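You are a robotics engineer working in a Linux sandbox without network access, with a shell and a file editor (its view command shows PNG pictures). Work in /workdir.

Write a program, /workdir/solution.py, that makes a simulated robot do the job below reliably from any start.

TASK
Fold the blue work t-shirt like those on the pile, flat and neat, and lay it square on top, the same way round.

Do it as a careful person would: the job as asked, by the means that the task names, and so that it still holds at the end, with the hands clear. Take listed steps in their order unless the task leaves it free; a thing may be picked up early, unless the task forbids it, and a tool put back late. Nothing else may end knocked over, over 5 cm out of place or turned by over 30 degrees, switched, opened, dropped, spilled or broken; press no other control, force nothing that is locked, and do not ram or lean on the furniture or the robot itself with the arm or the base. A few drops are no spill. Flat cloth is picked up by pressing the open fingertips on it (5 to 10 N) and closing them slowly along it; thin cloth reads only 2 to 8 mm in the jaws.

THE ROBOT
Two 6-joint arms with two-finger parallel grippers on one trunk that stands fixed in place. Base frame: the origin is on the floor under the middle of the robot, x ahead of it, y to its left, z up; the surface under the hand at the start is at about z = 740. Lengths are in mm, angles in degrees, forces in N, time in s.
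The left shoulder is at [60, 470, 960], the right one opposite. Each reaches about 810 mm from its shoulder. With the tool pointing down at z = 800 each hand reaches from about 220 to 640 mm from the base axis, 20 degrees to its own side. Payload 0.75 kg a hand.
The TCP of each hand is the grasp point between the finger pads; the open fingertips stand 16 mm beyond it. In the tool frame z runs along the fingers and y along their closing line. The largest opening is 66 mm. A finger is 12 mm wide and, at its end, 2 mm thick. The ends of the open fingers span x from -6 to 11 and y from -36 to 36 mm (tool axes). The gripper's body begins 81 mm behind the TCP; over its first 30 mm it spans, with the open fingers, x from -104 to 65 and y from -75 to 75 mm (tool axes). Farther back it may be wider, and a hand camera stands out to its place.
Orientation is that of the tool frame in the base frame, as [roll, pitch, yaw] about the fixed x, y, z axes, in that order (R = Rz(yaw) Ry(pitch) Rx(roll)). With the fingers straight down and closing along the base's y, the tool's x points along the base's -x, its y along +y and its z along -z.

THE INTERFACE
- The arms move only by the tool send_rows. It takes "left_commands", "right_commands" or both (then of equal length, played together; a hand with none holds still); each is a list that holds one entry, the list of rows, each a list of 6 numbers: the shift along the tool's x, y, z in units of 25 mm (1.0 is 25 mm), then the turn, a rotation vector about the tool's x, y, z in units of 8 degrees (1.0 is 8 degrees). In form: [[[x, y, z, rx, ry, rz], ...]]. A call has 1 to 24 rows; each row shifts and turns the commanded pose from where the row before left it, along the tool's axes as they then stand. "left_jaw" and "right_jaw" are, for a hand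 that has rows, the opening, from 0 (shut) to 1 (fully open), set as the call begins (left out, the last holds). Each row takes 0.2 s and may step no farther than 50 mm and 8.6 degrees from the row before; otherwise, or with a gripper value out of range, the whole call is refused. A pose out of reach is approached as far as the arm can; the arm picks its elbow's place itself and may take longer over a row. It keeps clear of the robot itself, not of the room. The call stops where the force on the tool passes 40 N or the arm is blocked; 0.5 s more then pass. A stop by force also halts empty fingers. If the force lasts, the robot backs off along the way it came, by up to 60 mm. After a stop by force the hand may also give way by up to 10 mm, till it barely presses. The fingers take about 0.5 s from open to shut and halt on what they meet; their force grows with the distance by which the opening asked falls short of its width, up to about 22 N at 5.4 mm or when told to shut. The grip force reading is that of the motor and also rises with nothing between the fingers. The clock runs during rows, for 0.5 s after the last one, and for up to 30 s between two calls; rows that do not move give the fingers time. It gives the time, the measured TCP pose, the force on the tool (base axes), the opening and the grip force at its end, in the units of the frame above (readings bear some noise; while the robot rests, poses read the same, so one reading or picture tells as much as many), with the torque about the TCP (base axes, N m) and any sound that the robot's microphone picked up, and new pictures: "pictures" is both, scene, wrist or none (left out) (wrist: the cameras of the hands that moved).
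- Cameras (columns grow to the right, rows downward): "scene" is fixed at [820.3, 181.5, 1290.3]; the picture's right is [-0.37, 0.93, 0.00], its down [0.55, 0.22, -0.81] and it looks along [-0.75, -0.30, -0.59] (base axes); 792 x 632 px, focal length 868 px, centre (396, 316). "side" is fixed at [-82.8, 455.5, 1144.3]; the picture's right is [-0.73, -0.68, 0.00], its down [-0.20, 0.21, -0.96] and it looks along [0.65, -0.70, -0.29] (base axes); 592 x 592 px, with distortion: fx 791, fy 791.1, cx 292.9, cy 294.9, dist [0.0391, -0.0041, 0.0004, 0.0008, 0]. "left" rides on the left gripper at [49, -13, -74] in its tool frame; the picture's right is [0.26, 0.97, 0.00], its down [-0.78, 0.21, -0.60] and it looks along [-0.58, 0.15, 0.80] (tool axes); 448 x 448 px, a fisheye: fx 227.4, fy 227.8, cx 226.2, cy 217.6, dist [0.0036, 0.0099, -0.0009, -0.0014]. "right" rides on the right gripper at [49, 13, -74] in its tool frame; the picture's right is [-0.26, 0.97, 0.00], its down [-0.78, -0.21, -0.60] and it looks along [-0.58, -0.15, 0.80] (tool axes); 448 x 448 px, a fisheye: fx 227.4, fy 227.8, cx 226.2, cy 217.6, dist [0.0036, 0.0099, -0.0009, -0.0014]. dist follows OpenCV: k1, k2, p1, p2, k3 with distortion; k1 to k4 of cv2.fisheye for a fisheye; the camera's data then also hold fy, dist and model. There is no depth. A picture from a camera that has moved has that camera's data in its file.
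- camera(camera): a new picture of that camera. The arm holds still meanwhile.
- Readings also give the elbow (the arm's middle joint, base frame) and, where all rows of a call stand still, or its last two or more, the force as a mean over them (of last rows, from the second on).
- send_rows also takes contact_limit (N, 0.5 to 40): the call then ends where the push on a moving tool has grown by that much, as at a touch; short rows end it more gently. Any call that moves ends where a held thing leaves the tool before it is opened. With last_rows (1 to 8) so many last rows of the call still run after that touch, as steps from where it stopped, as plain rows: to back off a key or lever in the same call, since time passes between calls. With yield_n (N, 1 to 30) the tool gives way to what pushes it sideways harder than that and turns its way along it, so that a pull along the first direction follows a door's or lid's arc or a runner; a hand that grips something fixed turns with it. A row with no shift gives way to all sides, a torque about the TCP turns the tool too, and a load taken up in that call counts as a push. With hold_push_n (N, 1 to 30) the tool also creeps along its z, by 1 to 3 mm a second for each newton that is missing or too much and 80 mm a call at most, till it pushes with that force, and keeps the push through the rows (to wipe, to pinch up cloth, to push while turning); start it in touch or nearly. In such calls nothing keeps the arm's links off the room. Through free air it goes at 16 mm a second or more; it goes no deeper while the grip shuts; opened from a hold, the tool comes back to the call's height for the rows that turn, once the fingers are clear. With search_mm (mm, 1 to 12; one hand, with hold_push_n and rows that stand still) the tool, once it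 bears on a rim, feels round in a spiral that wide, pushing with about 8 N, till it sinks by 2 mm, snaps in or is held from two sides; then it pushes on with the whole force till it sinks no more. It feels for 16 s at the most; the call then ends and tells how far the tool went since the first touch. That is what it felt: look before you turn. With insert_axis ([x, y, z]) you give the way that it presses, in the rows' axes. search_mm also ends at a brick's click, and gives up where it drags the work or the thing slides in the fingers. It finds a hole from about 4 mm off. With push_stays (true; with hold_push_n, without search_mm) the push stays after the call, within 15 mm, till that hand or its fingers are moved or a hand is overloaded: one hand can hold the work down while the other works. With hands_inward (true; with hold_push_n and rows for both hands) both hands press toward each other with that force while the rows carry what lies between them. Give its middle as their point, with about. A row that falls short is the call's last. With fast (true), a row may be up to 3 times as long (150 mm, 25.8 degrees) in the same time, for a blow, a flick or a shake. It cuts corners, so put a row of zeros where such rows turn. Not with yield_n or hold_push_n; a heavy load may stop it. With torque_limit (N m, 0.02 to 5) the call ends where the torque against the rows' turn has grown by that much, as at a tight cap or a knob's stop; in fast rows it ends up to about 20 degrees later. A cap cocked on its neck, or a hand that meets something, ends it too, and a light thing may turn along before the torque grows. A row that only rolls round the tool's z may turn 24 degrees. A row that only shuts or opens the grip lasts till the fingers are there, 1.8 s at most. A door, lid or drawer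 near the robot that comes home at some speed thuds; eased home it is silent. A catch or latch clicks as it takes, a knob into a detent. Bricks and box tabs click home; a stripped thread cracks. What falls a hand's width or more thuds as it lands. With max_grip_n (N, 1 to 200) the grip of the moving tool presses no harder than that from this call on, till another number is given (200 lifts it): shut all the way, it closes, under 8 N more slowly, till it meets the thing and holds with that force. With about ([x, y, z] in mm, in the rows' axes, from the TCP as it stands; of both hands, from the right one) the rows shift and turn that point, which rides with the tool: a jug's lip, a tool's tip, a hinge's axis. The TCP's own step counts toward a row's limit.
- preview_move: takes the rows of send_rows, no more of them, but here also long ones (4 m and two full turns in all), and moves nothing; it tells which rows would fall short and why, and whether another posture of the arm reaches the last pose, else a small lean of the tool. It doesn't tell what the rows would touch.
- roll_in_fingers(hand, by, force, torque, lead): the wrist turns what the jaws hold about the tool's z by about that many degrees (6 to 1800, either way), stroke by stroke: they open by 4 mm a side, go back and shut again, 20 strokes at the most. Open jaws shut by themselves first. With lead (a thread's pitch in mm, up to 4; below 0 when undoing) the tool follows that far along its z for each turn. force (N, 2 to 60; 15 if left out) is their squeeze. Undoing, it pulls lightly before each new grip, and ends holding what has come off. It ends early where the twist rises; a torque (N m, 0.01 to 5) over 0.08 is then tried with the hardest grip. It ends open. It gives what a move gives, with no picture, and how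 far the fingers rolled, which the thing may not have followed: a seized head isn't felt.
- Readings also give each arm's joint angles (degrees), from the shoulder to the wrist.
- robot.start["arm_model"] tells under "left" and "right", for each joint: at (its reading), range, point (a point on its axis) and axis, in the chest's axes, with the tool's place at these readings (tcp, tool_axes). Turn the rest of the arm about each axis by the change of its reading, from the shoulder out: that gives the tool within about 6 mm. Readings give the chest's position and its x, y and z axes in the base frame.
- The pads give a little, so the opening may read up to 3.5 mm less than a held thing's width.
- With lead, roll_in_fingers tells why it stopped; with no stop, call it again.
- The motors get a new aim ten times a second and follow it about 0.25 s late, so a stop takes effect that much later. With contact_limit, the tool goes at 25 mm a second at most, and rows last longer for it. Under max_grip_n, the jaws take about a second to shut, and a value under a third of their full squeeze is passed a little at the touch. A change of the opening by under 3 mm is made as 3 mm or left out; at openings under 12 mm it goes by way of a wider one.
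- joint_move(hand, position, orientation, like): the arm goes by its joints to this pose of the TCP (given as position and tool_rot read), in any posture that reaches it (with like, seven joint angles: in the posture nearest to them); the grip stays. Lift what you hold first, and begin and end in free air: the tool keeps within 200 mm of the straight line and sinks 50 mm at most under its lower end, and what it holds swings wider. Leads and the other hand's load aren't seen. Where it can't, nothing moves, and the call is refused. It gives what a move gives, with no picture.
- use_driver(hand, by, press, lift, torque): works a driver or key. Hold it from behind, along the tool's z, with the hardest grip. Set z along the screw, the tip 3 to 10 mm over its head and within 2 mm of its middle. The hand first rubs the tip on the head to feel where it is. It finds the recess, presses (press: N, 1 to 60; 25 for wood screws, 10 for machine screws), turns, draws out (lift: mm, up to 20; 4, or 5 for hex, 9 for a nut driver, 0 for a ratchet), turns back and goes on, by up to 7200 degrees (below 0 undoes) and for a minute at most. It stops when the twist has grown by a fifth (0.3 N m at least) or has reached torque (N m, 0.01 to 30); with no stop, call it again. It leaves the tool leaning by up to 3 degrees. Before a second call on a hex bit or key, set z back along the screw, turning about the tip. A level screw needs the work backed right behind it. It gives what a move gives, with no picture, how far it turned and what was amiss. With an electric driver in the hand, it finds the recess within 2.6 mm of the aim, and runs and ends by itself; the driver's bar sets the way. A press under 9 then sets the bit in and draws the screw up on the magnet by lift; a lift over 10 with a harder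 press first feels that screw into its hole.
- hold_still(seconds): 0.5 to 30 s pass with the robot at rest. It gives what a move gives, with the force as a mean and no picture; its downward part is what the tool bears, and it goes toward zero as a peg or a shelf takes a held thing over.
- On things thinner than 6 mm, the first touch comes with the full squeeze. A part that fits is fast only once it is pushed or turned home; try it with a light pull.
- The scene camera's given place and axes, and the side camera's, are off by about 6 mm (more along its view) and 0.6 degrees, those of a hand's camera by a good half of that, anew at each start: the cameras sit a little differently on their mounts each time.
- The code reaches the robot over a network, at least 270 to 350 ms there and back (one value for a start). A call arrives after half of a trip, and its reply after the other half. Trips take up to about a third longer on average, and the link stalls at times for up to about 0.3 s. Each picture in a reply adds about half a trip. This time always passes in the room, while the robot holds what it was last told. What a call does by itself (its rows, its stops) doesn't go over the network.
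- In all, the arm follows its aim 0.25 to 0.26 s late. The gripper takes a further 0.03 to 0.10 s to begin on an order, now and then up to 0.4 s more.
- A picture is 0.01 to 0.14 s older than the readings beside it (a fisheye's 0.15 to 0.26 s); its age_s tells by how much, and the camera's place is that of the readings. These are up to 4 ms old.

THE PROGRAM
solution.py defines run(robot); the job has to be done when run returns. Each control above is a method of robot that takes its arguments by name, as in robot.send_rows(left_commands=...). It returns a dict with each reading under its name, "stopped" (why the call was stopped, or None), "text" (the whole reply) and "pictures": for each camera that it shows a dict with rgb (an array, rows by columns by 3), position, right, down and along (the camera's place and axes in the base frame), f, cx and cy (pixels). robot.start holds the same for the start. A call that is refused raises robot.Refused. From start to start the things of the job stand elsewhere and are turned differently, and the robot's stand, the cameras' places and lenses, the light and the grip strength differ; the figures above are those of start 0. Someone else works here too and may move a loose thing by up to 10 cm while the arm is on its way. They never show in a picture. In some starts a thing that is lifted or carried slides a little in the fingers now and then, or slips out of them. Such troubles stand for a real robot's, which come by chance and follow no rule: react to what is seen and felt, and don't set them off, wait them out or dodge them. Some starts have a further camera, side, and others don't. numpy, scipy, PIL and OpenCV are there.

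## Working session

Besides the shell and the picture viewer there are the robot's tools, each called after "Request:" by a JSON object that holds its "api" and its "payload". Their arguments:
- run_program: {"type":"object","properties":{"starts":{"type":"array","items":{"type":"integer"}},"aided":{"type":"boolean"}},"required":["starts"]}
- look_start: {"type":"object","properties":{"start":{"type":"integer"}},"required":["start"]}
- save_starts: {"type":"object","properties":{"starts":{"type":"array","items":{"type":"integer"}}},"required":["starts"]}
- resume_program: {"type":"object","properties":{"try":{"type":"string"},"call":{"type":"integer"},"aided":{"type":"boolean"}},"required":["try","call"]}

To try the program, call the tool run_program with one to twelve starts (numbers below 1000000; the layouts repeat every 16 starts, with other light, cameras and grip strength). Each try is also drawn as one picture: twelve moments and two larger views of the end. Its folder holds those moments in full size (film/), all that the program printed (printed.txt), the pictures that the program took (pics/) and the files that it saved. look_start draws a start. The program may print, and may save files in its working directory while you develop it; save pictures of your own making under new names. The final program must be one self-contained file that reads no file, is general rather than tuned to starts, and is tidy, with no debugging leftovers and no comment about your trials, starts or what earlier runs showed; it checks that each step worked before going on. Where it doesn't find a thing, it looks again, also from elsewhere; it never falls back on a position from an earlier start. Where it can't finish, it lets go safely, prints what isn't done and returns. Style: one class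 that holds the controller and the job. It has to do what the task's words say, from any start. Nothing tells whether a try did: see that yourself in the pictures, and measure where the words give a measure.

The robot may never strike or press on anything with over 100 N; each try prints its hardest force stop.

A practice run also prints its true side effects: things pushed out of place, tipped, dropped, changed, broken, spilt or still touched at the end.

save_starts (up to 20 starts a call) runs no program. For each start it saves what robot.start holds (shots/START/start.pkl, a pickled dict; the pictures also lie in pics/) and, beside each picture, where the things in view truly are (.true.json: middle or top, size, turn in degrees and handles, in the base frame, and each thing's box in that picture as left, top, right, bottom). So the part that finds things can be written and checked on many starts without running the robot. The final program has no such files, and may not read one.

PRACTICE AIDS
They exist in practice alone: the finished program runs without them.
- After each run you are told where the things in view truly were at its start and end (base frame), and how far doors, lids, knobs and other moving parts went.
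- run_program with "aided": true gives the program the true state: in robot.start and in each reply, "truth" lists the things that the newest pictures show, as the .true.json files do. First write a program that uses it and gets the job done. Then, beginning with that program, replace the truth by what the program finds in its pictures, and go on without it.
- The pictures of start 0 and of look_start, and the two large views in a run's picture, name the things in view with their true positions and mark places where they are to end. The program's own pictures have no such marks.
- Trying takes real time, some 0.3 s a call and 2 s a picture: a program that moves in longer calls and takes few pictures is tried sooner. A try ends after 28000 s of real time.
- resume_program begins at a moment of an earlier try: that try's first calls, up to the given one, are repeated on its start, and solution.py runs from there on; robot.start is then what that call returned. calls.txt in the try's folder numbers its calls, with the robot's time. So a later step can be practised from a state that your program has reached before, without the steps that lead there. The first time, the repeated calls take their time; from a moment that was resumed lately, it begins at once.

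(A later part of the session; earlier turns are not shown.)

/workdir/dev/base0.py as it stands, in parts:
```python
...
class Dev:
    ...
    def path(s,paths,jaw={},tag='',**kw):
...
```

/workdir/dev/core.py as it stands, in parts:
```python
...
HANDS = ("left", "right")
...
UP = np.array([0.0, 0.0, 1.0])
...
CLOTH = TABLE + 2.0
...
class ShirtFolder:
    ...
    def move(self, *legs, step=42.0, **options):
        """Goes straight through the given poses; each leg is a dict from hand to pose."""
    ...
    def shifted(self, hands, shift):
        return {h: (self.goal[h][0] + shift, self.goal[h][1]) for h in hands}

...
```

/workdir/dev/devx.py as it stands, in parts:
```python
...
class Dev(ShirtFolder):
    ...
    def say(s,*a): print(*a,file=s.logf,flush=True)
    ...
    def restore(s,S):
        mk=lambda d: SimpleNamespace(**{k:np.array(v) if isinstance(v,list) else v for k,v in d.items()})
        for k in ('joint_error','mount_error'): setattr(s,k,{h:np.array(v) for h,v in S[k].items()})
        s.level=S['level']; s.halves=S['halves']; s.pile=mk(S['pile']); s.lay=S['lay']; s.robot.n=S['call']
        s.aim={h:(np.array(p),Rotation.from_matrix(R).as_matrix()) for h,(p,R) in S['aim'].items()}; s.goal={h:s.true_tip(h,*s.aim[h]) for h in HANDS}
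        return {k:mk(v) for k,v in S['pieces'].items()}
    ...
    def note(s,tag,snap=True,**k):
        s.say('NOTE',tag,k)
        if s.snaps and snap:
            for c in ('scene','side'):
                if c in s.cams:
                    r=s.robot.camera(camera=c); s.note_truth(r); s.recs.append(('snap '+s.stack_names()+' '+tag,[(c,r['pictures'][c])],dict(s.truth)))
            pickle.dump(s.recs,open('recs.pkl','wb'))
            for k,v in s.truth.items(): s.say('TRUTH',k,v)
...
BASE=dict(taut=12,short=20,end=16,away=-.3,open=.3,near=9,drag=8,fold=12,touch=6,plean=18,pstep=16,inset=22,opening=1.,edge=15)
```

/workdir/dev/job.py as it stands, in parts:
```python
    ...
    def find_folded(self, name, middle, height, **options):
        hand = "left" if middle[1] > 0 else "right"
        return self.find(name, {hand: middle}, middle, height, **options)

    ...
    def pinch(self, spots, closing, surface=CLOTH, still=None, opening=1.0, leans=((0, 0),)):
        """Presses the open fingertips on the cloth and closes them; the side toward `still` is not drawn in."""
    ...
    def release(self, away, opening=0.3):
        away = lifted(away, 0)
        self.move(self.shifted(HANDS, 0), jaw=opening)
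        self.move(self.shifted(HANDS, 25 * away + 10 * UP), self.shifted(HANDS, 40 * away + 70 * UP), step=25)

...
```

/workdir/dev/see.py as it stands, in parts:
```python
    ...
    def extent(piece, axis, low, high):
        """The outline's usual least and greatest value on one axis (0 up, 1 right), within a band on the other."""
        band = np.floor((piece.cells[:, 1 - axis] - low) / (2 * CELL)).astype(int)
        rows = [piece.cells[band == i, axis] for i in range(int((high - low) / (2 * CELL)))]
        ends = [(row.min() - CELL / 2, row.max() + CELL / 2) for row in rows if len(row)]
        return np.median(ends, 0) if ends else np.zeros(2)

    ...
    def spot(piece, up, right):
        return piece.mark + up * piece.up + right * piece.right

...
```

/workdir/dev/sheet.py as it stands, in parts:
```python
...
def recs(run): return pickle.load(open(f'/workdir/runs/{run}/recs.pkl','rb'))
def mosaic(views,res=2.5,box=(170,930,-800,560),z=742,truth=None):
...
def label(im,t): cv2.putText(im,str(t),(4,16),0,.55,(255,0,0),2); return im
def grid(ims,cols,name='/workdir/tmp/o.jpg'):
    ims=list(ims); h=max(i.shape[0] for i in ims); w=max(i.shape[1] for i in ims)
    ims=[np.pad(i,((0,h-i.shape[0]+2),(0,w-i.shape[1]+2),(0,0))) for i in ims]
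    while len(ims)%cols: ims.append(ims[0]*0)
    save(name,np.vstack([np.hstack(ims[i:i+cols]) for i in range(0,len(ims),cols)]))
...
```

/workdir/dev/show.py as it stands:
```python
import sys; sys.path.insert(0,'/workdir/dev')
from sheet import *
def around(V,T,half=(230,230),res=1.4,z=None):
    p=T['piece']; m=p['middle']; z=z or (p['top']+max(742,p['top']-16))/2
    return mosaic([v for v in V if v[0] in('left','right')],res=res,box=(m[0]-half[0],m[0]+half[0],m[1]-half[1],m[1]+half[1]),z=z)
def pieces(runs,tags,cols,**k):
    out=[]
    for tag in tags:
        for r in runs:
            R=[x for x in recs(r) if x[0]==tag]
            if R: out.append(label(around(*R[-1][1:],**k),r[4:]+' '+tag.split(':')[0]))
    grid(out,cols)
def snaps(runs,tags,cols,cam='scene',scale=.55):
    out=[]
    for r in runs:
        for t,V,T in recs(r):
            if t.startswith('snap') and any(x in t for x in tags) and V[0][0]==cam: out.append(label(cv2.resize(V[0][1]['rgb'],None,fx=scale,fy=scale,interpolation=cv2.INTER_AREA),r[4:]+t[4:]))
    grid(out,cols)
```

View /workdir/tmp/a.jpg

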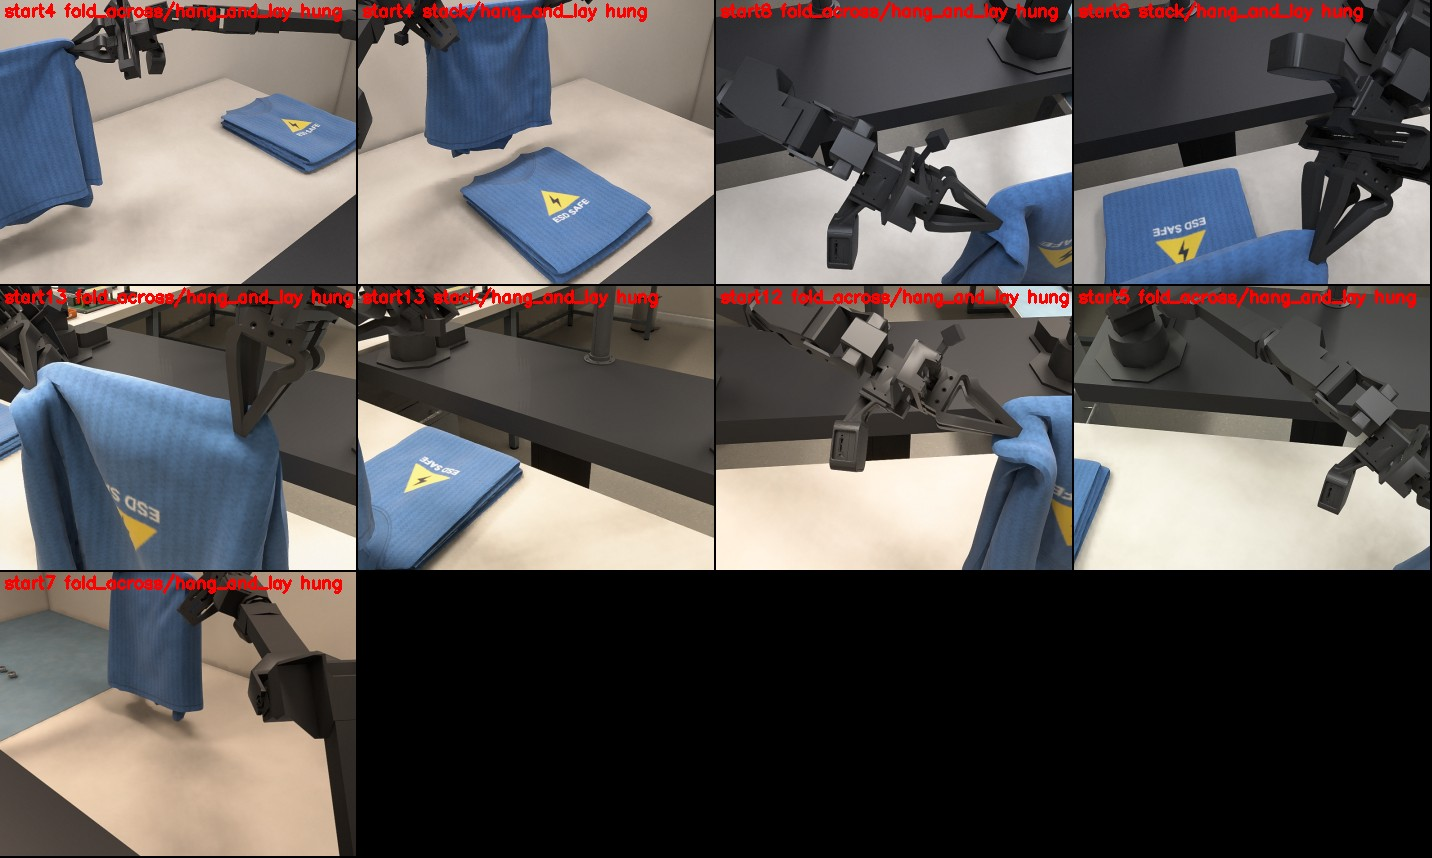

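View /workdir/tmp/o.jpg

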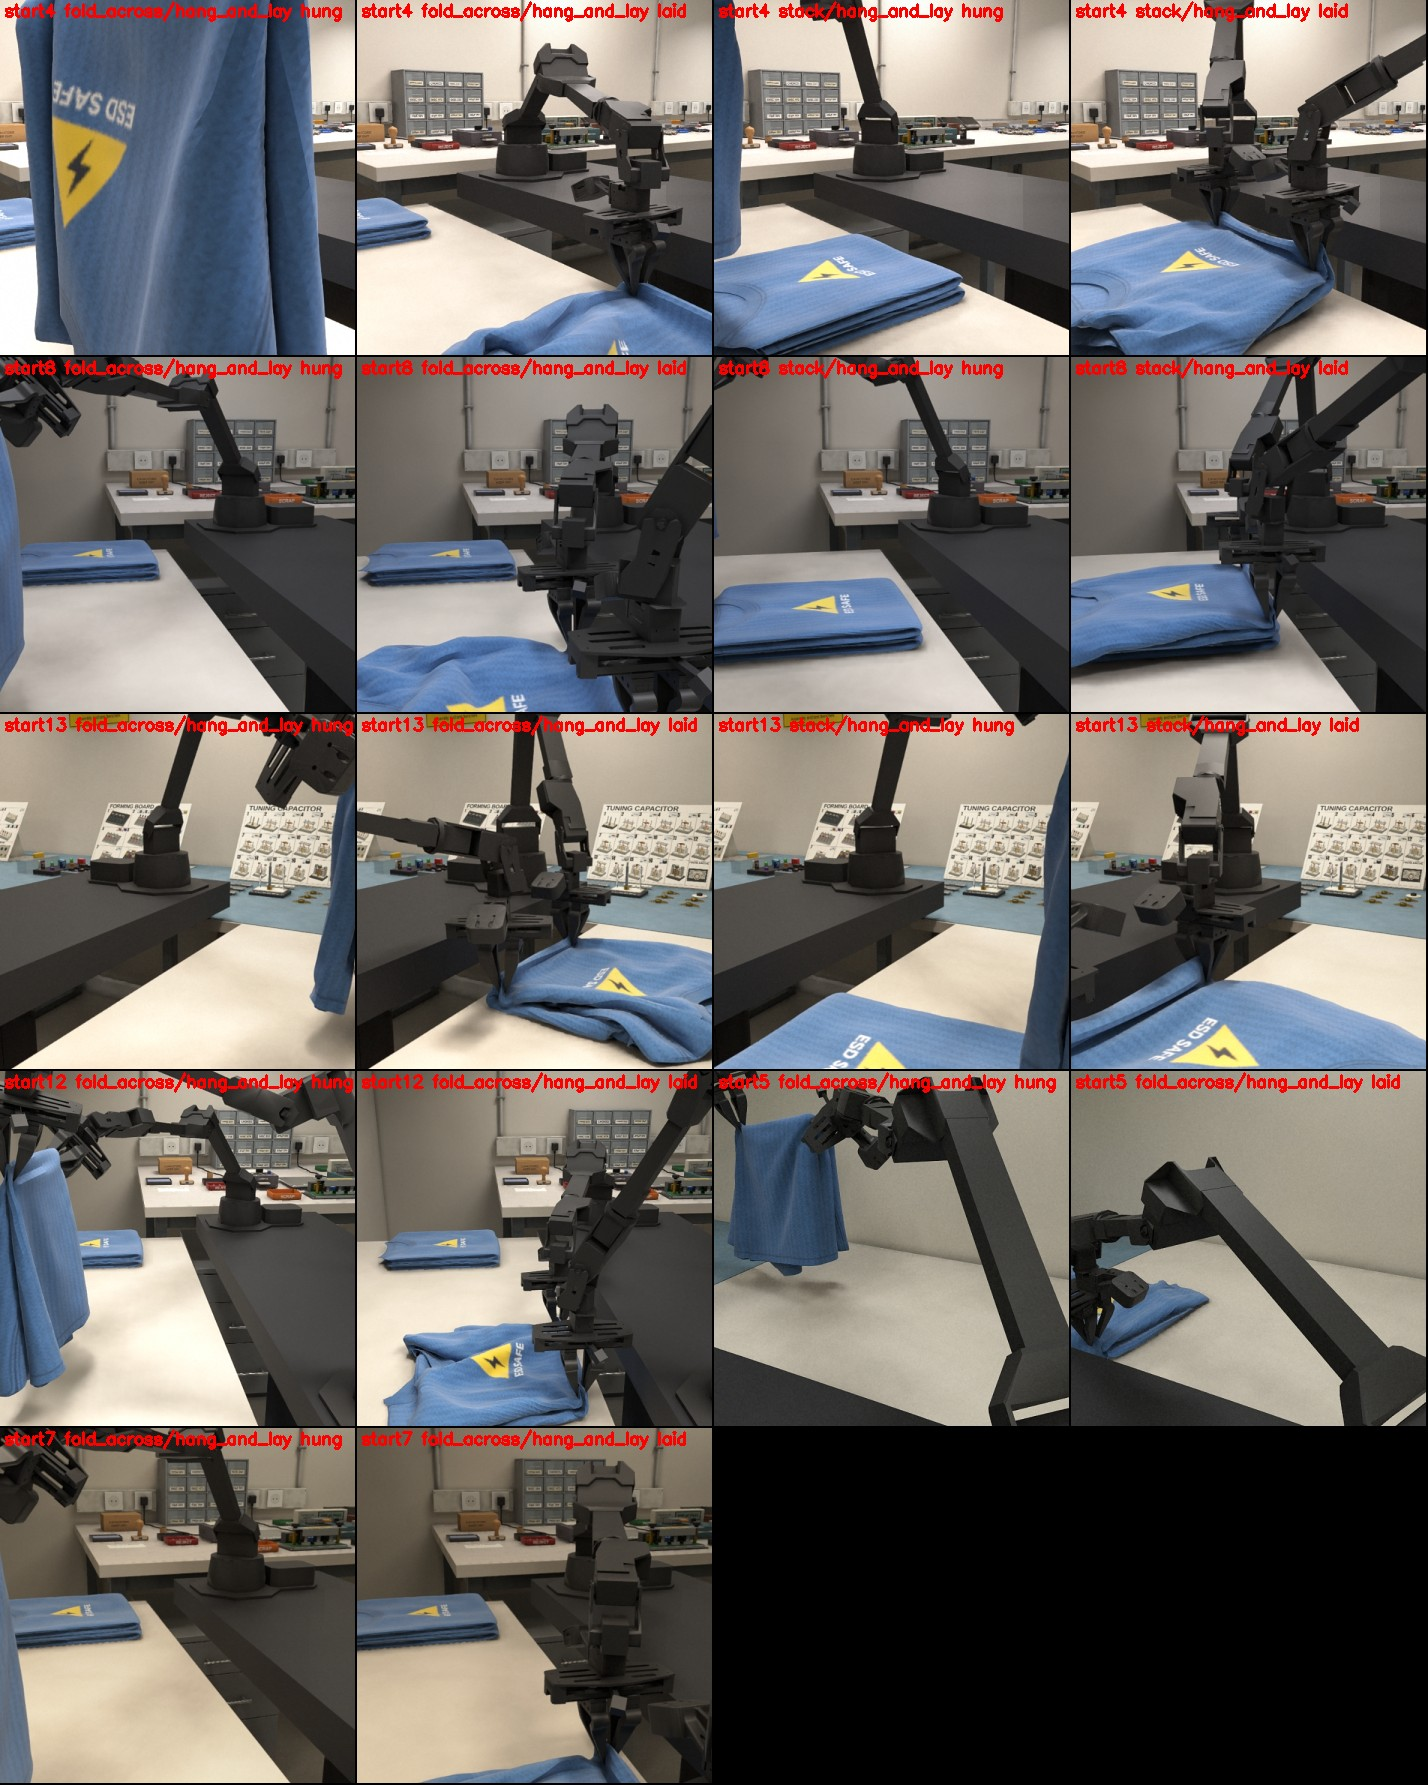

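```bash
cd /workdir; for s in 4 8 13; do echo == $s; grep -a "fold_across/\|stack/" runs/012_start$s/log.txt | grep -av "look\|^STATE\|^FOUND" | awk '{ if ($0 !~ /w=6[56]/) print }' | cut -c1-170; done; python3 - <<'E'
import sys; sys.path.insert(0,'/workdir/dev')
from show import *
out=[]
for r,tags in (('012_start4',('survey:shirt','spread:shirt','fold_near_side:shirt')),('012_start5',('survey:shirt',))):
    for t,V,T in recs(r):
        if t in tags: out.append(label(mosaic([v for v in V if v[0] in('left','right')],res=1.9,box=(170,900,-560,680) ,truth=T['shirt']),r[4:]+' '+t)); print(t,T['shirt'])
grid(out,2)
E
```

```text
== 4
fold_across/pinch        #52 t=114.9 l tip=[281.1 -47.5 741.8] err=[ 7.8 -4.8  9. ] lean=15 F=[0.5 1.4 7.2] w=7.5 g=25.1 q=[ 53.  64. -18.  62.  83.] 
fold_across/pinch        #52 t=114.9 r tip=[505.6 -38.1 745.5] err=[ 6.3  6.1 11.7] lean=19 F=[2.2 2.7 9. ] w=6.3 g=25.6 q=[ 60.  51. -21.  59.  54.] 
fold_across/hang_and_lay #54 t=123.9 l tip=[ 574.3  313.  1099.5] err=[ -0.5 -10.8  -9.5] lean=21 F=[ 9.8 -5.1  3.2] w=6.9 g=23.4 q=[ 28.  41.  10.  97. -74.] 
fold_across/hang_and_lay #54 t=123.9 r tip=[ 563.3   97.1 1108.1] err=[-11.6  11.   -3.3] lean=75 F=[-5.  -2.9 -1.5] w=5.8 g=23.9 q=[ 44.  41.   6.  23. 130.] 
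fold_across/hang_and_lay #57 t=130.5 l tip=[273.6 319.9 764.6] err=[ 6.6 -3.9  4.4] lean=1 F=[ 1.1 -1.9  3.3] w=6.9 g=23.8 q=[ 10. 140.  -1.  31. -53.] 
fold_across/hang_and_lay #57 t=130.5 r tip=[271.1  87.6 763.7] err=[4.1 1.5 1.1] lean=2 F=[ -4.  -11.7   1.6] w=5.5 g=23.7 q=[ 63.  40.  -6.  78. 159.] 
stack/pinch              #84 t=191.9 l tip=[271.1 319.4 746.1] err=[ 2.3 -0.2  0.9] lean=13 F=[ 2.6 -0.6 10.4] w=7.3 g=25.1 q=[ 13. 147.  42.  18. -97.] 
stack/pinch              #84 t=191.9 r tip=[261.1  74.5 749.7] err=[-0.8 -0.8 -0.8] lean=20 F=[-0.5 -4.1  3.1] w=5.2 g=29.9 q=[ 48.  75.   9.  42. -40.] 
stack/hang_and_lay       #86 t=199.2 l tip=[ 609.5   35.4 1123.9] err=[ -2.8  -3.3 -18.9] lean=61 F=[-2.2 -0.8  0.3] w=7.0 g=23.8 q=[ 35.  43.  11.  45. -58.] 
stack/hang_and_lay       #86 t=199.2 r tip=[ 619.1 -201.8 1121.5] err=[  2.5  10.1 -23.7] lean=41 F=[10.   5.7  3.5] w=5.1 g=29.6 q=[ 30.  42.   8.  72. -70.] 
stack/hang_and_lay       #89 t=205.8 l tip=[289.2  39.9 785.9] err=[ 9.8  7.  -8. ] lean=1 F=[ 5.8 -6.7  4.5] w=6.8 g=24.0 q=[ 39.  81.  -1.  64. -24.] 
stack/hang_and_lay       #89 t=205.8 r tip=[ 284.6 -217.5  794.2] err=[ 0.8  0.2 -2.2] lean=1 F=[5.  4.5 0.4] w=5.1 g=30.1 q=[ 16. 122.  -4.  45. -44.] 
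== 8
fold_across/pinch        #50 t=116.5 l tip=[274.5  -0.1 747.2] err=[ 6.6 -4.4  8.9] lean=15 F=[-0.9  0.4  9.3] w=7.6 g=19.4 q=[ 44.  82. -19.  51.  80.] 
fold_across/pinch        #50 t=116.5 r tip=[502.8   2.2 749.5] err=[6.7 4.7 9.8] lean=25 F=[5.2 6.9 7.8] w=7.2 g=21.1 q=[ 65.  43. -23.  56.  54.] 
fold_across/hang_and_lay #52 t=125.0 l tip=[ 566.4  322.2 1108.6] err=[ 0.2 -3.8 -6.8] lean=20 F=[ 8.2 -2.7  4.9] w=7.2 g=19.3 q=[ 26.  42.  11.  96. -79.] 
fold_across/hang_and_lay #52 t=125.0 r tip=[ 564.5   92.8 1093.7] err=[ -1.7   8.8 -23.1] lean=73 F=[14.2 13.2 -0.4] w=6.4 g=19.2 q=[ 45.  41.  19.  23. 111.] 
fold_across/hang_and_lay #55 t=131.2 l tip=[272.3 321.9 769.4] err=[ 5.3 -4.1  4.2] lean=1 F=[ 1.  -0.4  2.3] w=7.2 g=19.1 q=[  9. 141.  -0.  30. -57.] 
fold_across/hang_and_lay #55 t=131.2 r tip=[273.8  86.6 770.9] err=[6.8 2.6 4.4] lean=2 F=[-1.1 -4.9  1.8] w=6.4 g=18.3 q=[ 62.  40.  -2.  75. 152.] 
stack/pinch              #76 t=186.3 l tip=[257.8 335.2 833.3] err=[ 1.7 -2.7  4.4] lean=10 F=[-0.5  0.4  2.1] w=43.2 g=0.1 q=[ -8. 145.  14.  40. -81.] 
stack/pinch              #76 t=186.3 r tip=[259.6  83.9 831.9] err=[ 1.  -1.6  0.3] lean=19 F=[-2.9 -6.8  1.5] w=42.4 g=0.1 q=[ 42.  70.   6.  50. -24.] 
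stack/pinch              #77 t=187.5 l tip=[260.  334.7 777.9] err=[ 4.  -3.2  3. ] lean=10 F=[ 1.3 -1.4  2.4] w=43.2 g=0.0 q=[  4. 148.  21.  26. -89.] 
stack/pinch              #77 t=187.5 r tip=[260.9  87.8 784.9] err=[2.3 2.4 7.3] lean=20 F=[-1.1  1.8  2.4] w=42.4 g=0.2 q=[ 46.  71.   6.  43. -26.] 
stack/pinch              #78 t=189.1 l tip=[258.3 334.9 747.7] err=[ 6.2 -6.3  2.8] lean=11 F=[-0.1  0.4  6.4] w=42.8 g=0.1 q=[  11.  148.   32.   19. -100.] 
stack/pinch              #78 t=189.1 r tip=[260.9  87.9 755.3] err=[4.6 4.9 7.6] lean=20 F=[-0.5 -1.2  3.1] w=42.8 g=0.1 q=[ 49.  72.   7.  39. -27.] 
stack/pinch              #79 t=190.1 l tip=[258.8 334.9 746.9] err=[ 6.7 -6.3  3.4] lean=11 F=[-0.1  0.   9.4] w=42.8 g=0.2 q=[  12.  148.   32.   18. -101.] 
stack/pinch              #79 t=190.1 r tip=[260.9  87.7 753.1] err=[4.7 4.7 9.5] lean=21 F=[-0.9 -2.1  6.3] w=42.8 g=0.2 q=[ 50.  72.   8.  39. -28.] 
stack/pinch              #80 t=191.1 l tip=[258.6 335.1 746.8] err=[ 6.5 -6.1  3.3] lean=11 F=[1.2 0.1 9.5] w=42.8 g=0.0 q=[  12.  148.   33.   18. -101.] 
stack/pinch              #80 t=191.1 r tip=[261.   87.8 752.7] err=[ 4.8  4.8 10.5] lean=21 F=[-1.  -4.1  7.4] w=42.8 g=0.9 q=[ 50.  72.   8.  39. -28.] 
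stack/pinch              #81 t=197.1 l tip=[260.  335.  746.7] err=[ 7.9 -6.2  3.2] lean=11 F=[ 0.5 -0.5  9.9] w=7.2 g=23.0 q=[  12.  148.   34.   18. -102.] 
stack/pinch              #81 t=197.1 r tip=[262.3  88.4 752. ] err=[6.1 5.3 9.8] lean=21 F=[0.5 0.4 6.2] w=8.8 g=11.2 q=[ 50.  72.   8.  38. -28.] 
stack/hang_and_lay       #83 t=204.6 l tip=[ 610.1   19.5 1143.9] err=[-3.5 -4.1 -3.7] lean=66 F=[-8.6  4.9 -4.2] w=6.4 g=22.8 q=[ 36.  41.  16.  40. -70.] 
stack/hang_and_lay       #83 t=204.6 r tip=[ 606.5 -234.2 1133.2] err=[  3.1   6.6 -15.7] lean=37 F=[ 1.6  1.9 -3. ] w=8.4 g=10.2 q=[ 28.  40.  11.  76. -71.] 
stack/hang_and_lay       #86 t=211.4 l tip=[288.   36.6 791.9] err=[ 8.4  0.3 -5.4] lean=1 F=[ 6.5 -7.9  0.9] w=6.4 g=23.0 q=[ 38.  81.  -1.  62. -32.] 
stack/hang_and_lay       #86 t=211.4 r tip=[ 274.4 -226.   799.6] err=[5.  1.9 0.9] lean=0 F=[ 4.2  5.5 -2.4] w=8.4 g=10.6 q=[ 14. 125.  -2.  41. -40.] 
== 13
fold_across/pinch        #55 t=120.1 l tip=[282.5  41.3 746.8] err=[ 5.5 -4.8  6.8] lean=19 F=[ 0.4 -0.7  7.9] w=46.0 g=1.3 q=[ 39.  93. -28.  47.  92.] 
fold_across/pinch        #55 t=120.1 r tip=[511.2  53.2 745. ] err=[5.6 6.7 9.6] lean=37 F=[3.5 2.8 6.6] w=46.0 g=1.3 q=[ 65.  47. -31.  35.  49.] 
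fold_across/pinch        #56 t=121.4 l tip=[282.5  40.8 747.1] err=[ 5.5 -5.3  7. ] lean=19 F=[0.6 0.9 8.3] w=20.9 g=3.4 q=[ 39.  93. -28.  46.  92.] 
fold_across/pinch        #56 t=121.4 r tip=[509.4  51.7 744.8] err=[8.2 5.4 9.5] lean=37 F=[6.5 8.3 5.6] w=20.2 g=2.4 q=[ 64.  48. -31.  34.  50.] 
fold_across/pinch        #57 t=123.0 l tip=[283.   41.4 747. ] err=[0. 0. 0.] lean=19 F=[ 0.  -1.1  8.6] w=7.3 g=24.0 q=[ 39.  93. -28.  47.  92.] 
fold_across/pinch        #57 t=123.0 r tip=[507.9  52.1 745. ] err=[0. 0. 0.] lean=37 F=[ 0.1 -0.7  6.9] w=6.4 g=27.9 q=[ 64.  48. -32.  34.  51.] 
fold_across/pinch        #58 t=124.0 l tip=[282.9  41.4 747. ] err=[-0.1  0.  -0. ] lean=19 F=[ 0.2 -1.2  8.8] w=7.3 g=24.1 q=[ 39.  93. -28.  47.  92.] 
fold_across/pinch        #58 t=124.0 r tip=[507.9  52.1 745.1] err=[-0.1  0.   0.1] lean=37 F=[2.7 1.5 5.7] w=6.4 g=28.3 q=[ 64.  48. -32.  34.  51.] 
fold_across/hang_and_lay #60 t=133.7 l tip=[ 564.7  318.9 1099.6] err=[ -3.   -6.7 -11. ] lean=19 F=[-2.4 -1.7  0.2] w=6.6 g=29.0 q=[ 26.  44.  10.  97. -74.] 
fold_across/hang_and_lay #60 t=133.7 r tip=[ 564.    93.6 1072.5] err=[ -3.6   9.2 -34.5] lean=71 F=[ 5.4  7.1 -2. ] w=5.5 g=25.6 q=[ 44.  44.  11.  18. 107.] 
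fold_across/hang_and_lay #63 t=140.1 l tip=[266.  325.7 762.7] err=[-1.   0.1 -1.2] lean=0 F=[ 1.2 -0.9  2.4] w=6.6 g=28.7 q=[ 11. 141.  -1.  30. -54.] 
fold_across/hang_and_lay #63 t=140.1 r tip=[264.6  85.6 760.6] err=[-2.4  1.2  0.3] lean=1 F=[ 0.  -1.7  2. ] w=5.3 g=24.5 q=[ 62.  41.  -3.  73. 140.] 
stack/pinch              #86 t=193.2 l tip=[268.4 344.3 746.8] err=[-0.7  0.   3. ] lean=17 F=[-7.4  4.7 26.9] w=64.9 g=0.0 q=[  13.  148.   48.   24. -121.] 
stack/pinch              #87 t=196.5 l tip=[275.8 342.8 747.2] err=[ 6.6 -1.5  3.5] lean=17 F=[ 0.4  1.5 21.4] w=7.3 g=26.1 q=[  14.  147.   49.   23. -121.] 
stack/pinch              #87 t=196.5 r tip=[275.2  87.5 747.7] err=[0.9 3.  6.9] lean=21 F=[1.  0.3 8.4] w=10.6 g=20.2 q=[ 51.  70.   7.  38. -24.] 
stack/hang_and_lay       #89 t=204.1 l tip=[ 590.9   41.3 1124.9] err=[ -4.1  -1.4 -17.8] lean=57 F=[-8.7  5.2 -5.2] w=5.7 g=30.1 q=[ 33.  44.  12.  50. -60.] 
stack/hang_and_lay       #89 t=204.1 r tip=[ 591.  -228.2 1117. ] err=[  0.8   8.1 -22.2] lean=32 F=[ 3.7  3.7 -1.3] w=9.7 g=24.8 q=[ 28.  41.   8.  78. -64.] 
stack/hang_and_lay       #92 t=210.6 l tip=[269.2  52.1 788. ] err=[ 4.7  3.6 -8. ] lean=0 F=[ 4.6 -6.8  3.2] w=5.5 g=29.4 q=[ 36.  88.  -2.  60. -25.] 
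stack/hang_and_lay       #92 t=210.6 r tip=[ 259.7 -229.1  793.1] err=[0.1 1.4 0.6] lean=0 F=[4.5 4.  1. ] w=9.5 g=23.7 q=[ 12. 127.  -3.  38. -35.] 
survey:shirt {'centre': [438.0, 6.0, 744.0], 'corners': [[238.0, -364.0, 742.0], [611.0, -353.0, 754.0], [620.0, 268.0, 745.0], [212.0, 227.0, 738.0]], 'top_z': 781.0, 'own_corners': [[238.0, -364.0, 742.0], [605.0, -352.0, 742.0], [695.0, 200.0, 742.0], [211.0, 178.0, 658.0]], 'lies_open': 0.78, 'neck': [445.0, 316.0, 742.0], 't': 21.2}
spread:shirt {'centre': [506.0, 9.0, 744.0], 'corners': [[270.0, -357.0, 742.0], [731.0, -346.0, 747.0], [702.0, 275.0, 770.0], [210.0, 216.0, 737.0]], 'top_z': 781.0, 'own_corners': [[270.0, -357.0, 742.0], [706.0, -345.0, 742.0], [783.0, 181.0, 742.0], [201.0, 188.0, 692.0]], 'lies_open': 0.91, 'neck': [519.0, 314.0, 742.0], 't': 47.5}
fold_near_side:shirt {'centre': [418.0, 9.0, 744.0], 'corners': [[245.0, -354.0, 756.0], [614.0, -349.0, 750.0], [732.0, 184.0, 744.0], [240.0, 302.0, 756.0]], 'top_z': 765.0, 'own_corners': [[344.0, -354.0, 742.0], [614.0, -349.0, 750.0], [722.0, 193.0, 744.0], [436.0, 188.0, 741.0]], 'lies_open': 0.75, 'neck': [366.0, 314.0, 742.0], 't': 74.2}
survey:shirt {'centre': [438.0, -94.0, 744.0], 'corners': [[238.0, -464.0, 742.0], [611.0, -453.0, 754.0], [620.0, 168.0, 745.0], [212.0, 127.0, 738.0]], 'top_z': 781.0, 'own_corners': [[238.0, -464.0, 742.0], [605.0, -452.0, 742.0], [695.0, 100.0, 742.0], [211.0, 78.0, 658.0]], 'lies_open': 0.78, 'neck': [445.0, 216.0, 742.0], 't': 22.0}
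```

View /workdir/tmp/o.jpg

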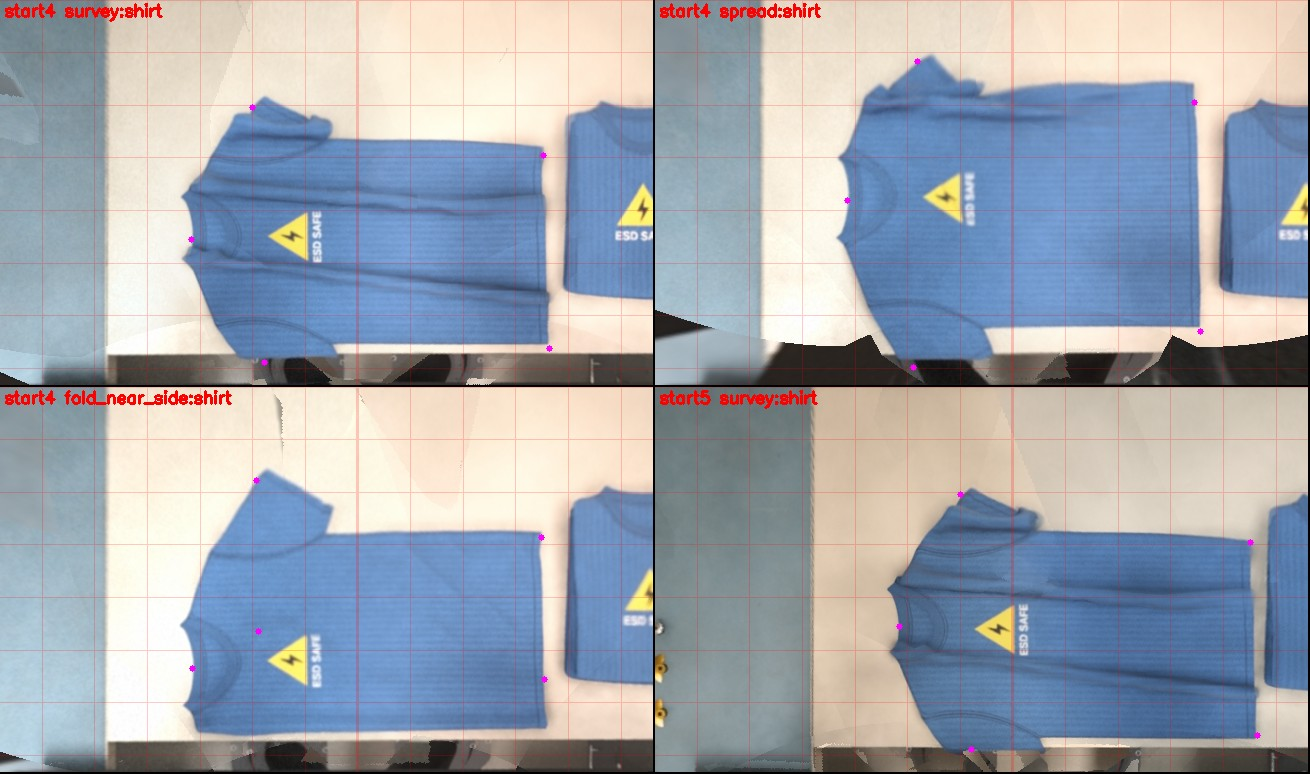

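```bash
cd /workdir; cat > dev/mk.sh <<'E'
# usage: mk.sh RUN TAG EXP  -> solution.py that restores the last STATE line with that tag
cd /workdir; cat dev/core.py dev/see.py dev/job.py dev/devx.py > solution.py
L=$(grep -a "^STATE $2 " runs/$1/log.txt | tail -1 | sed "s/^[^{]*//")
echo "S=$L" >> solution.py
if [ -e shots/${1#*_start}/pics/000_side.png ]; then echo "CAMS={'scene','side'}" >> solution.py; else echo "CAMS={'scene'}" >> solution.py; fi
cat dev/$3.py >> solution.py
echo "$L" | cut -c1-30; python3 -m py_compile solution.py
E
cat > dev/t1.py <<'E'
def run(robot):
    d=Dev(robot); d.V=dict(BASE); p=d.restore(S)['last']; d.cams=CAMS
    p=d.find_folded('folded shirt',p.middle,p.top)
    for name,inside,at in (('edge',8,70),('top',45,70)):
        near,far=d.extent(p,1,at-20,at+20)
        spots={'left':d.spot(p,at,near+inside),'right':d.spot(p,at,far-inside)}
        d.say('TEST',name,spots)
        d.pinch(spots,p.angle-90,CLOTH+4,still={'left':p.right,'right':-p.right},leans=((20,20),(26,26)))
        d.move(d.shifted(HANDS,UP*100+[-20,0,0]),step=25,hold=2,pictures='wrist'); d.note(name+' low')
        d.move(d.shifted(HANDS,UP*190+[-150,0,0]),step=25,hold=2,pictures='wrist'); d.note(name+' high')
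        d.move(d.shifted(HANDS,-UP*275+[170,0,0]),step=25); d.release((0,0),1.0)
        p=d.find_folded('folded shirt',p.middle,p.top)
E
sh dev/mk.sh 012_start8 "fold_across:folded shirt" t1; sed -n 58,64p runs/012_start8/calls.txt; grep -a -A1 "^FOUND fold_across" runs/012_start8/log.txt | cut -c1-420
```

```text
{'call': 61, 't': 146.1, 'join
58 138.1 s send_rows
59 139.8 s send_rows
60 142.9 s send_rows
61 146.1 s send_rows
62 151.7 s send_rows
63 154.9 s send_rows
64 158.6 s send_rows
FOUND fold_across:folded shirt mark=[407.1 208.7] top=756.0 ang=-0.6 low=-168 high=182 sides=[-162.4  160.4] L=350 W=323 mid=[413.9 209.7] cpu=0.3
TRUTH shirt {'centre': [400.0, 204.0, 756.0], 'corners': [[535.0, 5.0, 749.0], [543.0, 397.0, 746.0], [257.0, 354.0, 764.0], [248.0, 69.0, 745.0]], 'top_z': 793.0, 'own_corners': [[510.0, 324.0, 751.0], [506.0, 109.0, 744.0], [501.0, 134.0, 744.0], [506.0, 228.0, 744.0]], 'lies_open': 0.32, 'neck': [571.0, 205.0, 742.0], 't': 146.1}
```

Request:
{"api": "resume_program", "payload": {"try": "012_start8", "call": 61, "aided": true}}

```text
start 8: the program ran to its end; ended at 222 s after 46 calls; force stops 0; side effects: none; picture: runs/013_start8/film.png
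truly, at the start (base frame, mm): blue work t-shirt middle [438.0, 56.0, 744.0], its own corners (two of the hem, then the upper outer ends) [[238.0, -314.0, 742.0], [605.0, -302.0, 742.0], [695.0, 250.0, 742.0], [211.0, 228.0, 658.0]], the middle of its top edge [445.0, 366.0, 742.0], 78% lying open; folded blue t-shirt middle [461.0, -492.0, 769.0], turned -90.0 degrees; folded blue t-shirt middle [455.0, -486.0, 750.0], turned -92.0 degrees
truly, at the end (base frame, mm): blue work t-shirt middle [381.0, 241.0, 759.0], its own corners (two of the hem, then the upper outer ends) [[519.0, 312.0, 756.0], [330.0, 401.0, 742.0], [453.0, 133.0, 753.0], [454.0, 308.0, 741.0]], the middle of its top edge [528.0, 223.0, 742.0], 28% lying open
```

```bash
cd /workdir; grep -av "^STATE\|look\|TRUTH upper\|TRUTH lower" runs/013_start8/log.txt | awk '{ if ($0 !~ /w=6[56]/) print }' | sed "s/'corners.*'own/own/; s/\.0\b//g" | cut -c1-210; python3 - <<'E'
import sys; sys.path.insert(0,'/workdir/dev')
from show import *
snaps(['013_start8'],['low','high'],4,scale=.5); os.rename('tmp/o.jpg','tmp/a.jpg')
snaps(['013_start8'],['low','high'],4,cam='side',scale=.67)
a=np.array(Image.open('tmp/a.jpg')); b=np.array(Image.open('tmp/o.jpg')); grid([a,b],1)
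E
```

```text
FOUND :folded shirt mark=[406.6 209. ] top=756 ang=-0.2 low=-168 high=181 sides=[-162.2  160.4] L=348 W=323 mid=[413.  209.9] cpu=0.2
TRUTH shirt {'centre': [400, 204, 756], own_corners': [[510, 324, 751], [506, 109, 744], [501, 134, 744], [506, 228, 744]], 'lies_open': 0.32, 'neck': [571, 205, 742], 't': 150.8}
TEST edge {'left': array([477.1, 375.8]), 'right': array([475.9,  26.8])}
NOTE lean {'lean': (20, 20)}
pinch                    #71 t=162.2 l tip=[479.2 369.8 746.5] err=[4.7 0.1 5.3] lean=21 F=[-4.2  3.8  7.8] w=43.6 g=0.1 q=[ 27. 118. -20.  16.  32.] 
pinch                    #71 t=162.2 r tip=[480.4  36.2 752.9] err=[ 7.2  0.4 11.8] lean=29 F=[-5.5 -9.1  7.6] w=44 g=0 q=[ 67.  40. -28.  56.  61.] 
pinch                    #72 t=163.5 l tip=[479.4 359.6 747. ] err=[4.9 0.8 5.7] lean=21 F=[-3.4  3.8  8.1] w=21.6 g=0 q=[ 28. 117. -21.  17.  34.] 
pinch                    #72 t=163.5 r tip=[481.5  48.4 753.4] err=[ 8.3  1.6 12.3] lean=32 F=[0.4 1.1 6.6] w=21.6 g=0.5 q=[ 67.  40. -30.  53.  65.] 
pinch                    #73 t=165.2 l tip=[479.6 348.9 747.3] err=[5.2 1.2 6. ] lean=21 F=[-4.1  3.6  7.1] w=6.4 g=18.2 q=[ 28. 117. -23.  18.  38.] 
pinch                    #73 t=165.2 r tip=[483.4  58.3 753.3] err=[10.1  0.5 12.2] lean=35 F=[ 0.1 -0.9  5.7] w=7.2 g=10.4 q=[ 67.  40. -33.  50.  69.] 
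pinch                    #74 t=166.3 l tip=[479.7 348.8 747.3] err=[5.3 1.  6. ] lean=21 F=[-3.9  4.5  8.5] w=6.4 g=18.5 q=[ 28. 117. -23.  18.  38.] 
pinch                    #74 t=166.3 r tip=[483.4  58.3 753.1] err=[10.1  0.5 12. ] lean=35 F=[ 0.5 -1.4  6.5] w=7.2 g=9.9 q=[ 68.  40. -33.  50.  69.] 
                         #75 t=168.5 l tip=[457.4 340.7 840.9] err=[ 0.4 -2.  -5.1] lean=19 F=[ 4.6 -1.8 -4.3] w=6.4 g=17.9 q=[ 13. 117. -13.  33.  28.] 
                         #75 t=168.5 r tip=[457.5  57.2 826.2] err=[  1.5  -2.4 -19.8] lean=31 F=[ 2.1  3.  -4.3] w=6.8 g=8.2 q=[ 60.  39. -28.  62.  63.] 
NOTE edge low {}
TRUTH shirt {'centre': [398, 208, 775], own_corners': [[501, 349, 828], [515, 110, 749], [514, 91, 763], [510, 254, 775]], 'lies_open': 0.29, 'neck': [559, 224, 764], 't': 168.5}
                         #78 t=173 l tip=[ 306.   343.  1030.3] err=[-1.   0.2 -5.7] lean=19 F=[ 1.6 -0.9 -4.1] w=6.4 g=17.4 q=[-27. 120. -12.  72.  34.] 
                         #78 t=173 r tip=[ 307.3   63.5 1023.6] err=[  1.3   4.  -12.4] lean=31 F=[ 2.6  8.2 -0.6] w=6.8 g=8.3 q=[ 40.  40. -29.  86.  66.] 
NOTE edge high {}
TRUTH shirt {'centre': [297, 239, 905], own_corners': [[351, 352, 1019], [392, 371, 765], [362, 80, 953], [369, 337, 922]], 'lies_open': 0.18, 'neck': [396, 228, 942], 't': 173}
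                         #81 t=177.7 l tip=[475.1 340.6 762.9] err=[-2.  -2.1  1.9] lean=20 F=[-4.1  1.8  3. ] w=6.4 g=17.2 q=[ 26. 116. -20.  21.  34.] 
                         #81 t=177.7 r tip=[476.4  61.5 763.3] err=[0.4 1.9 2.3] lean=34 F=[-3.5 -5.7  2.7] w=6.8 g=8.2 q=[ 67.  38. -31.  53.  66.] 
FOUND :folded shirt mark=[390.7 221.5] top=756 ang=-3.6 low=-155 high=171 sides=[-167.8  168.1] L=325 W=336 mid=[398.5 220.8] cpu=0.2
TRUTH shirt {'centre': [386, 236, 757], own_corners': [[525, 331, 742], [386, 374, 750], [468, 84, 741], [471, 323, 741]], 'lies_open': 0.3, 'neck': [542, 221, 742], 't': 186.8}
TEST top {'left': array([468.4, 342.4]), 'right': array([454. , 113.3])}
NOTE lean {'lean': (20, 20)}
pinch                    #93 t=197.6 l tip=[470.  334.4 747.1] err=[ 4.9 -1.8  7.2] lean=21 F=[-4.8  3.2  7.8] w=44.8 g=0.1 q=[ 28. 118. -22.  16.  35.] 
pinch                    #93 t=197.6 r tip=[459.8 117.6 751.6] err=[ 7.3 -0.1  8.6] lean=41 F=[-4.9 -9.5  7.1] w=43.6 g=0.6 q=[ 66.  47. -16.  27.  18.] 
pinch                    #94 t=198.9 l tip=[470.3 326.9 747.3] err=[6.  1.8 7.5] lean=21 F=[-3.6  4.3  9. ] w=22.4 g=1.6 q=[ 28. 117. -23.  17.  37.] 
pinch                    #94 t=198.9 r tip=[462.3 123.8 752. ] err=[ 9.3 -0.6  9. ] lean=41 F=[ -6.  -10.5   5.9] w=22 g=1.4 q=[ 67.  44. -15.  28.  17.] 
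pinch                    #95 t=200.2 l tip=[470.3 317.  747.7] err=[6.7 2.8 7.8] lean=21 F=[-3.3  4.6  7.7] w=8 g=22.8 q=[ 28. 116. -24.  18.  40.] 
pinch                    #95 t=200.2 r tip=[460.9 132.4 752.8] err=[7.4 1.2 9.9] lean=44 F=[0.4 0.1 3.9] w=6.4 g=7.1 q=[ 67.  46. -18.  24.  21.] 
pinch                    #96 t=201.2 l tip=[470.4 316.7 747.6] err=[6.8 2.5 7.8] lean=21 F=[-3.9  3.7  7.6] w=8 g=23.4 q=[ 28. 116. -24.  18.  39.] 
pinch                    #96 t=201.2 r tip=[460.9 132.4 752.6] err=[7.5 1.2 9.7] lean=44 F=[-0.4 -1.1  4.8] w=6.4 g=6.6 q=[ 67.  46. -19.  24.  21.] 
                         #97 t=203.4 l tip=[447.8 308.8 841.7] err=[ 1.4 -0.7 -4.3] lean=19 F=[ 4.9 -1.7 -4.5] w=8 g=22.8 q=[ 13. 117. -14.  34.  30.] 
                         #97 t=203.4 r tip=[436.3 130.1 826.4] err=[  1.   -3.4 -19.6] lean=39 F=[ 8.  14.1 -4.9] w=6.4 g=6.3 q=[ 59.  45. -14.  39.  17.] 
NOTE top low {}
TRUTH shirt {'centre': [381, 233, 785], own_corners': [[497, 320, 830], [392, 369, 751], [437, 135, 804], [472, 315, 770]], 'lies_open': 0.24, 'neck': [525, 228, 742], 't': 203.4}
                         #100 t=207.9 l tip=[ 296.5  310.3 1030.9] err=[ 0.2  0.8 -5.1] lean=19 F=[ 1.2 -1.6 -5.1] w=8 g=22.5 q=[-25. 119. -14.  72.  39.] 
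                         #100 t=207.9 r tip=[ 285.1  134.5 1017.5] err=[ -0.1   1.  -18.5] lean=38 F=[ 0.4  1.1 -3.7] w=6.4 g=6.5 q=[ 37.  49. -21.  60.  28.] 
NOTE top high {}
TRUTH shirt {'centre': [267, 243, 933], own_corners': [[345, 319, 1019], [331, 401, 742], [288, 141, 997], [320, 309, 956]], 'lies_open': 0.15, 'neck': [368, 227, 922], 't': 207.9}
                         #103 t=212.7 l tip=[464.8 307.9 764.4] err=[-1.6 -1.6  3.4] lean=20 F=[-3.5  1.9  3.4] w=8 g=22.7 q=[ 26. 116. -21.  22.  37.] 
                         #103 t=212.7 r tip=[455.8 135.1 763.2] err=[0.5 1.6 2.2] lean=41 F=[-5.8 -9.2  4. ] w=6.4 g=6.4 q=[ 68.  41. -15.  31.  18.] 
FOUND :folded shirt mark=[385.5 208.8] top=756 ang=-6.2 low=-153 high=171 sides=[-172.9  142.8] L=324 W=316 mid=[396.  222.9] cpu=0.2
TRUTH shirt {'centre': [381, 241, 759], own_corners': [[519, 312, 756], [330, 401, 742], [453, 133, 753], [454, 308, 741]], 'lies_open': 0.28, 'neck': [528, 223, 742], 't': 221.7}
```

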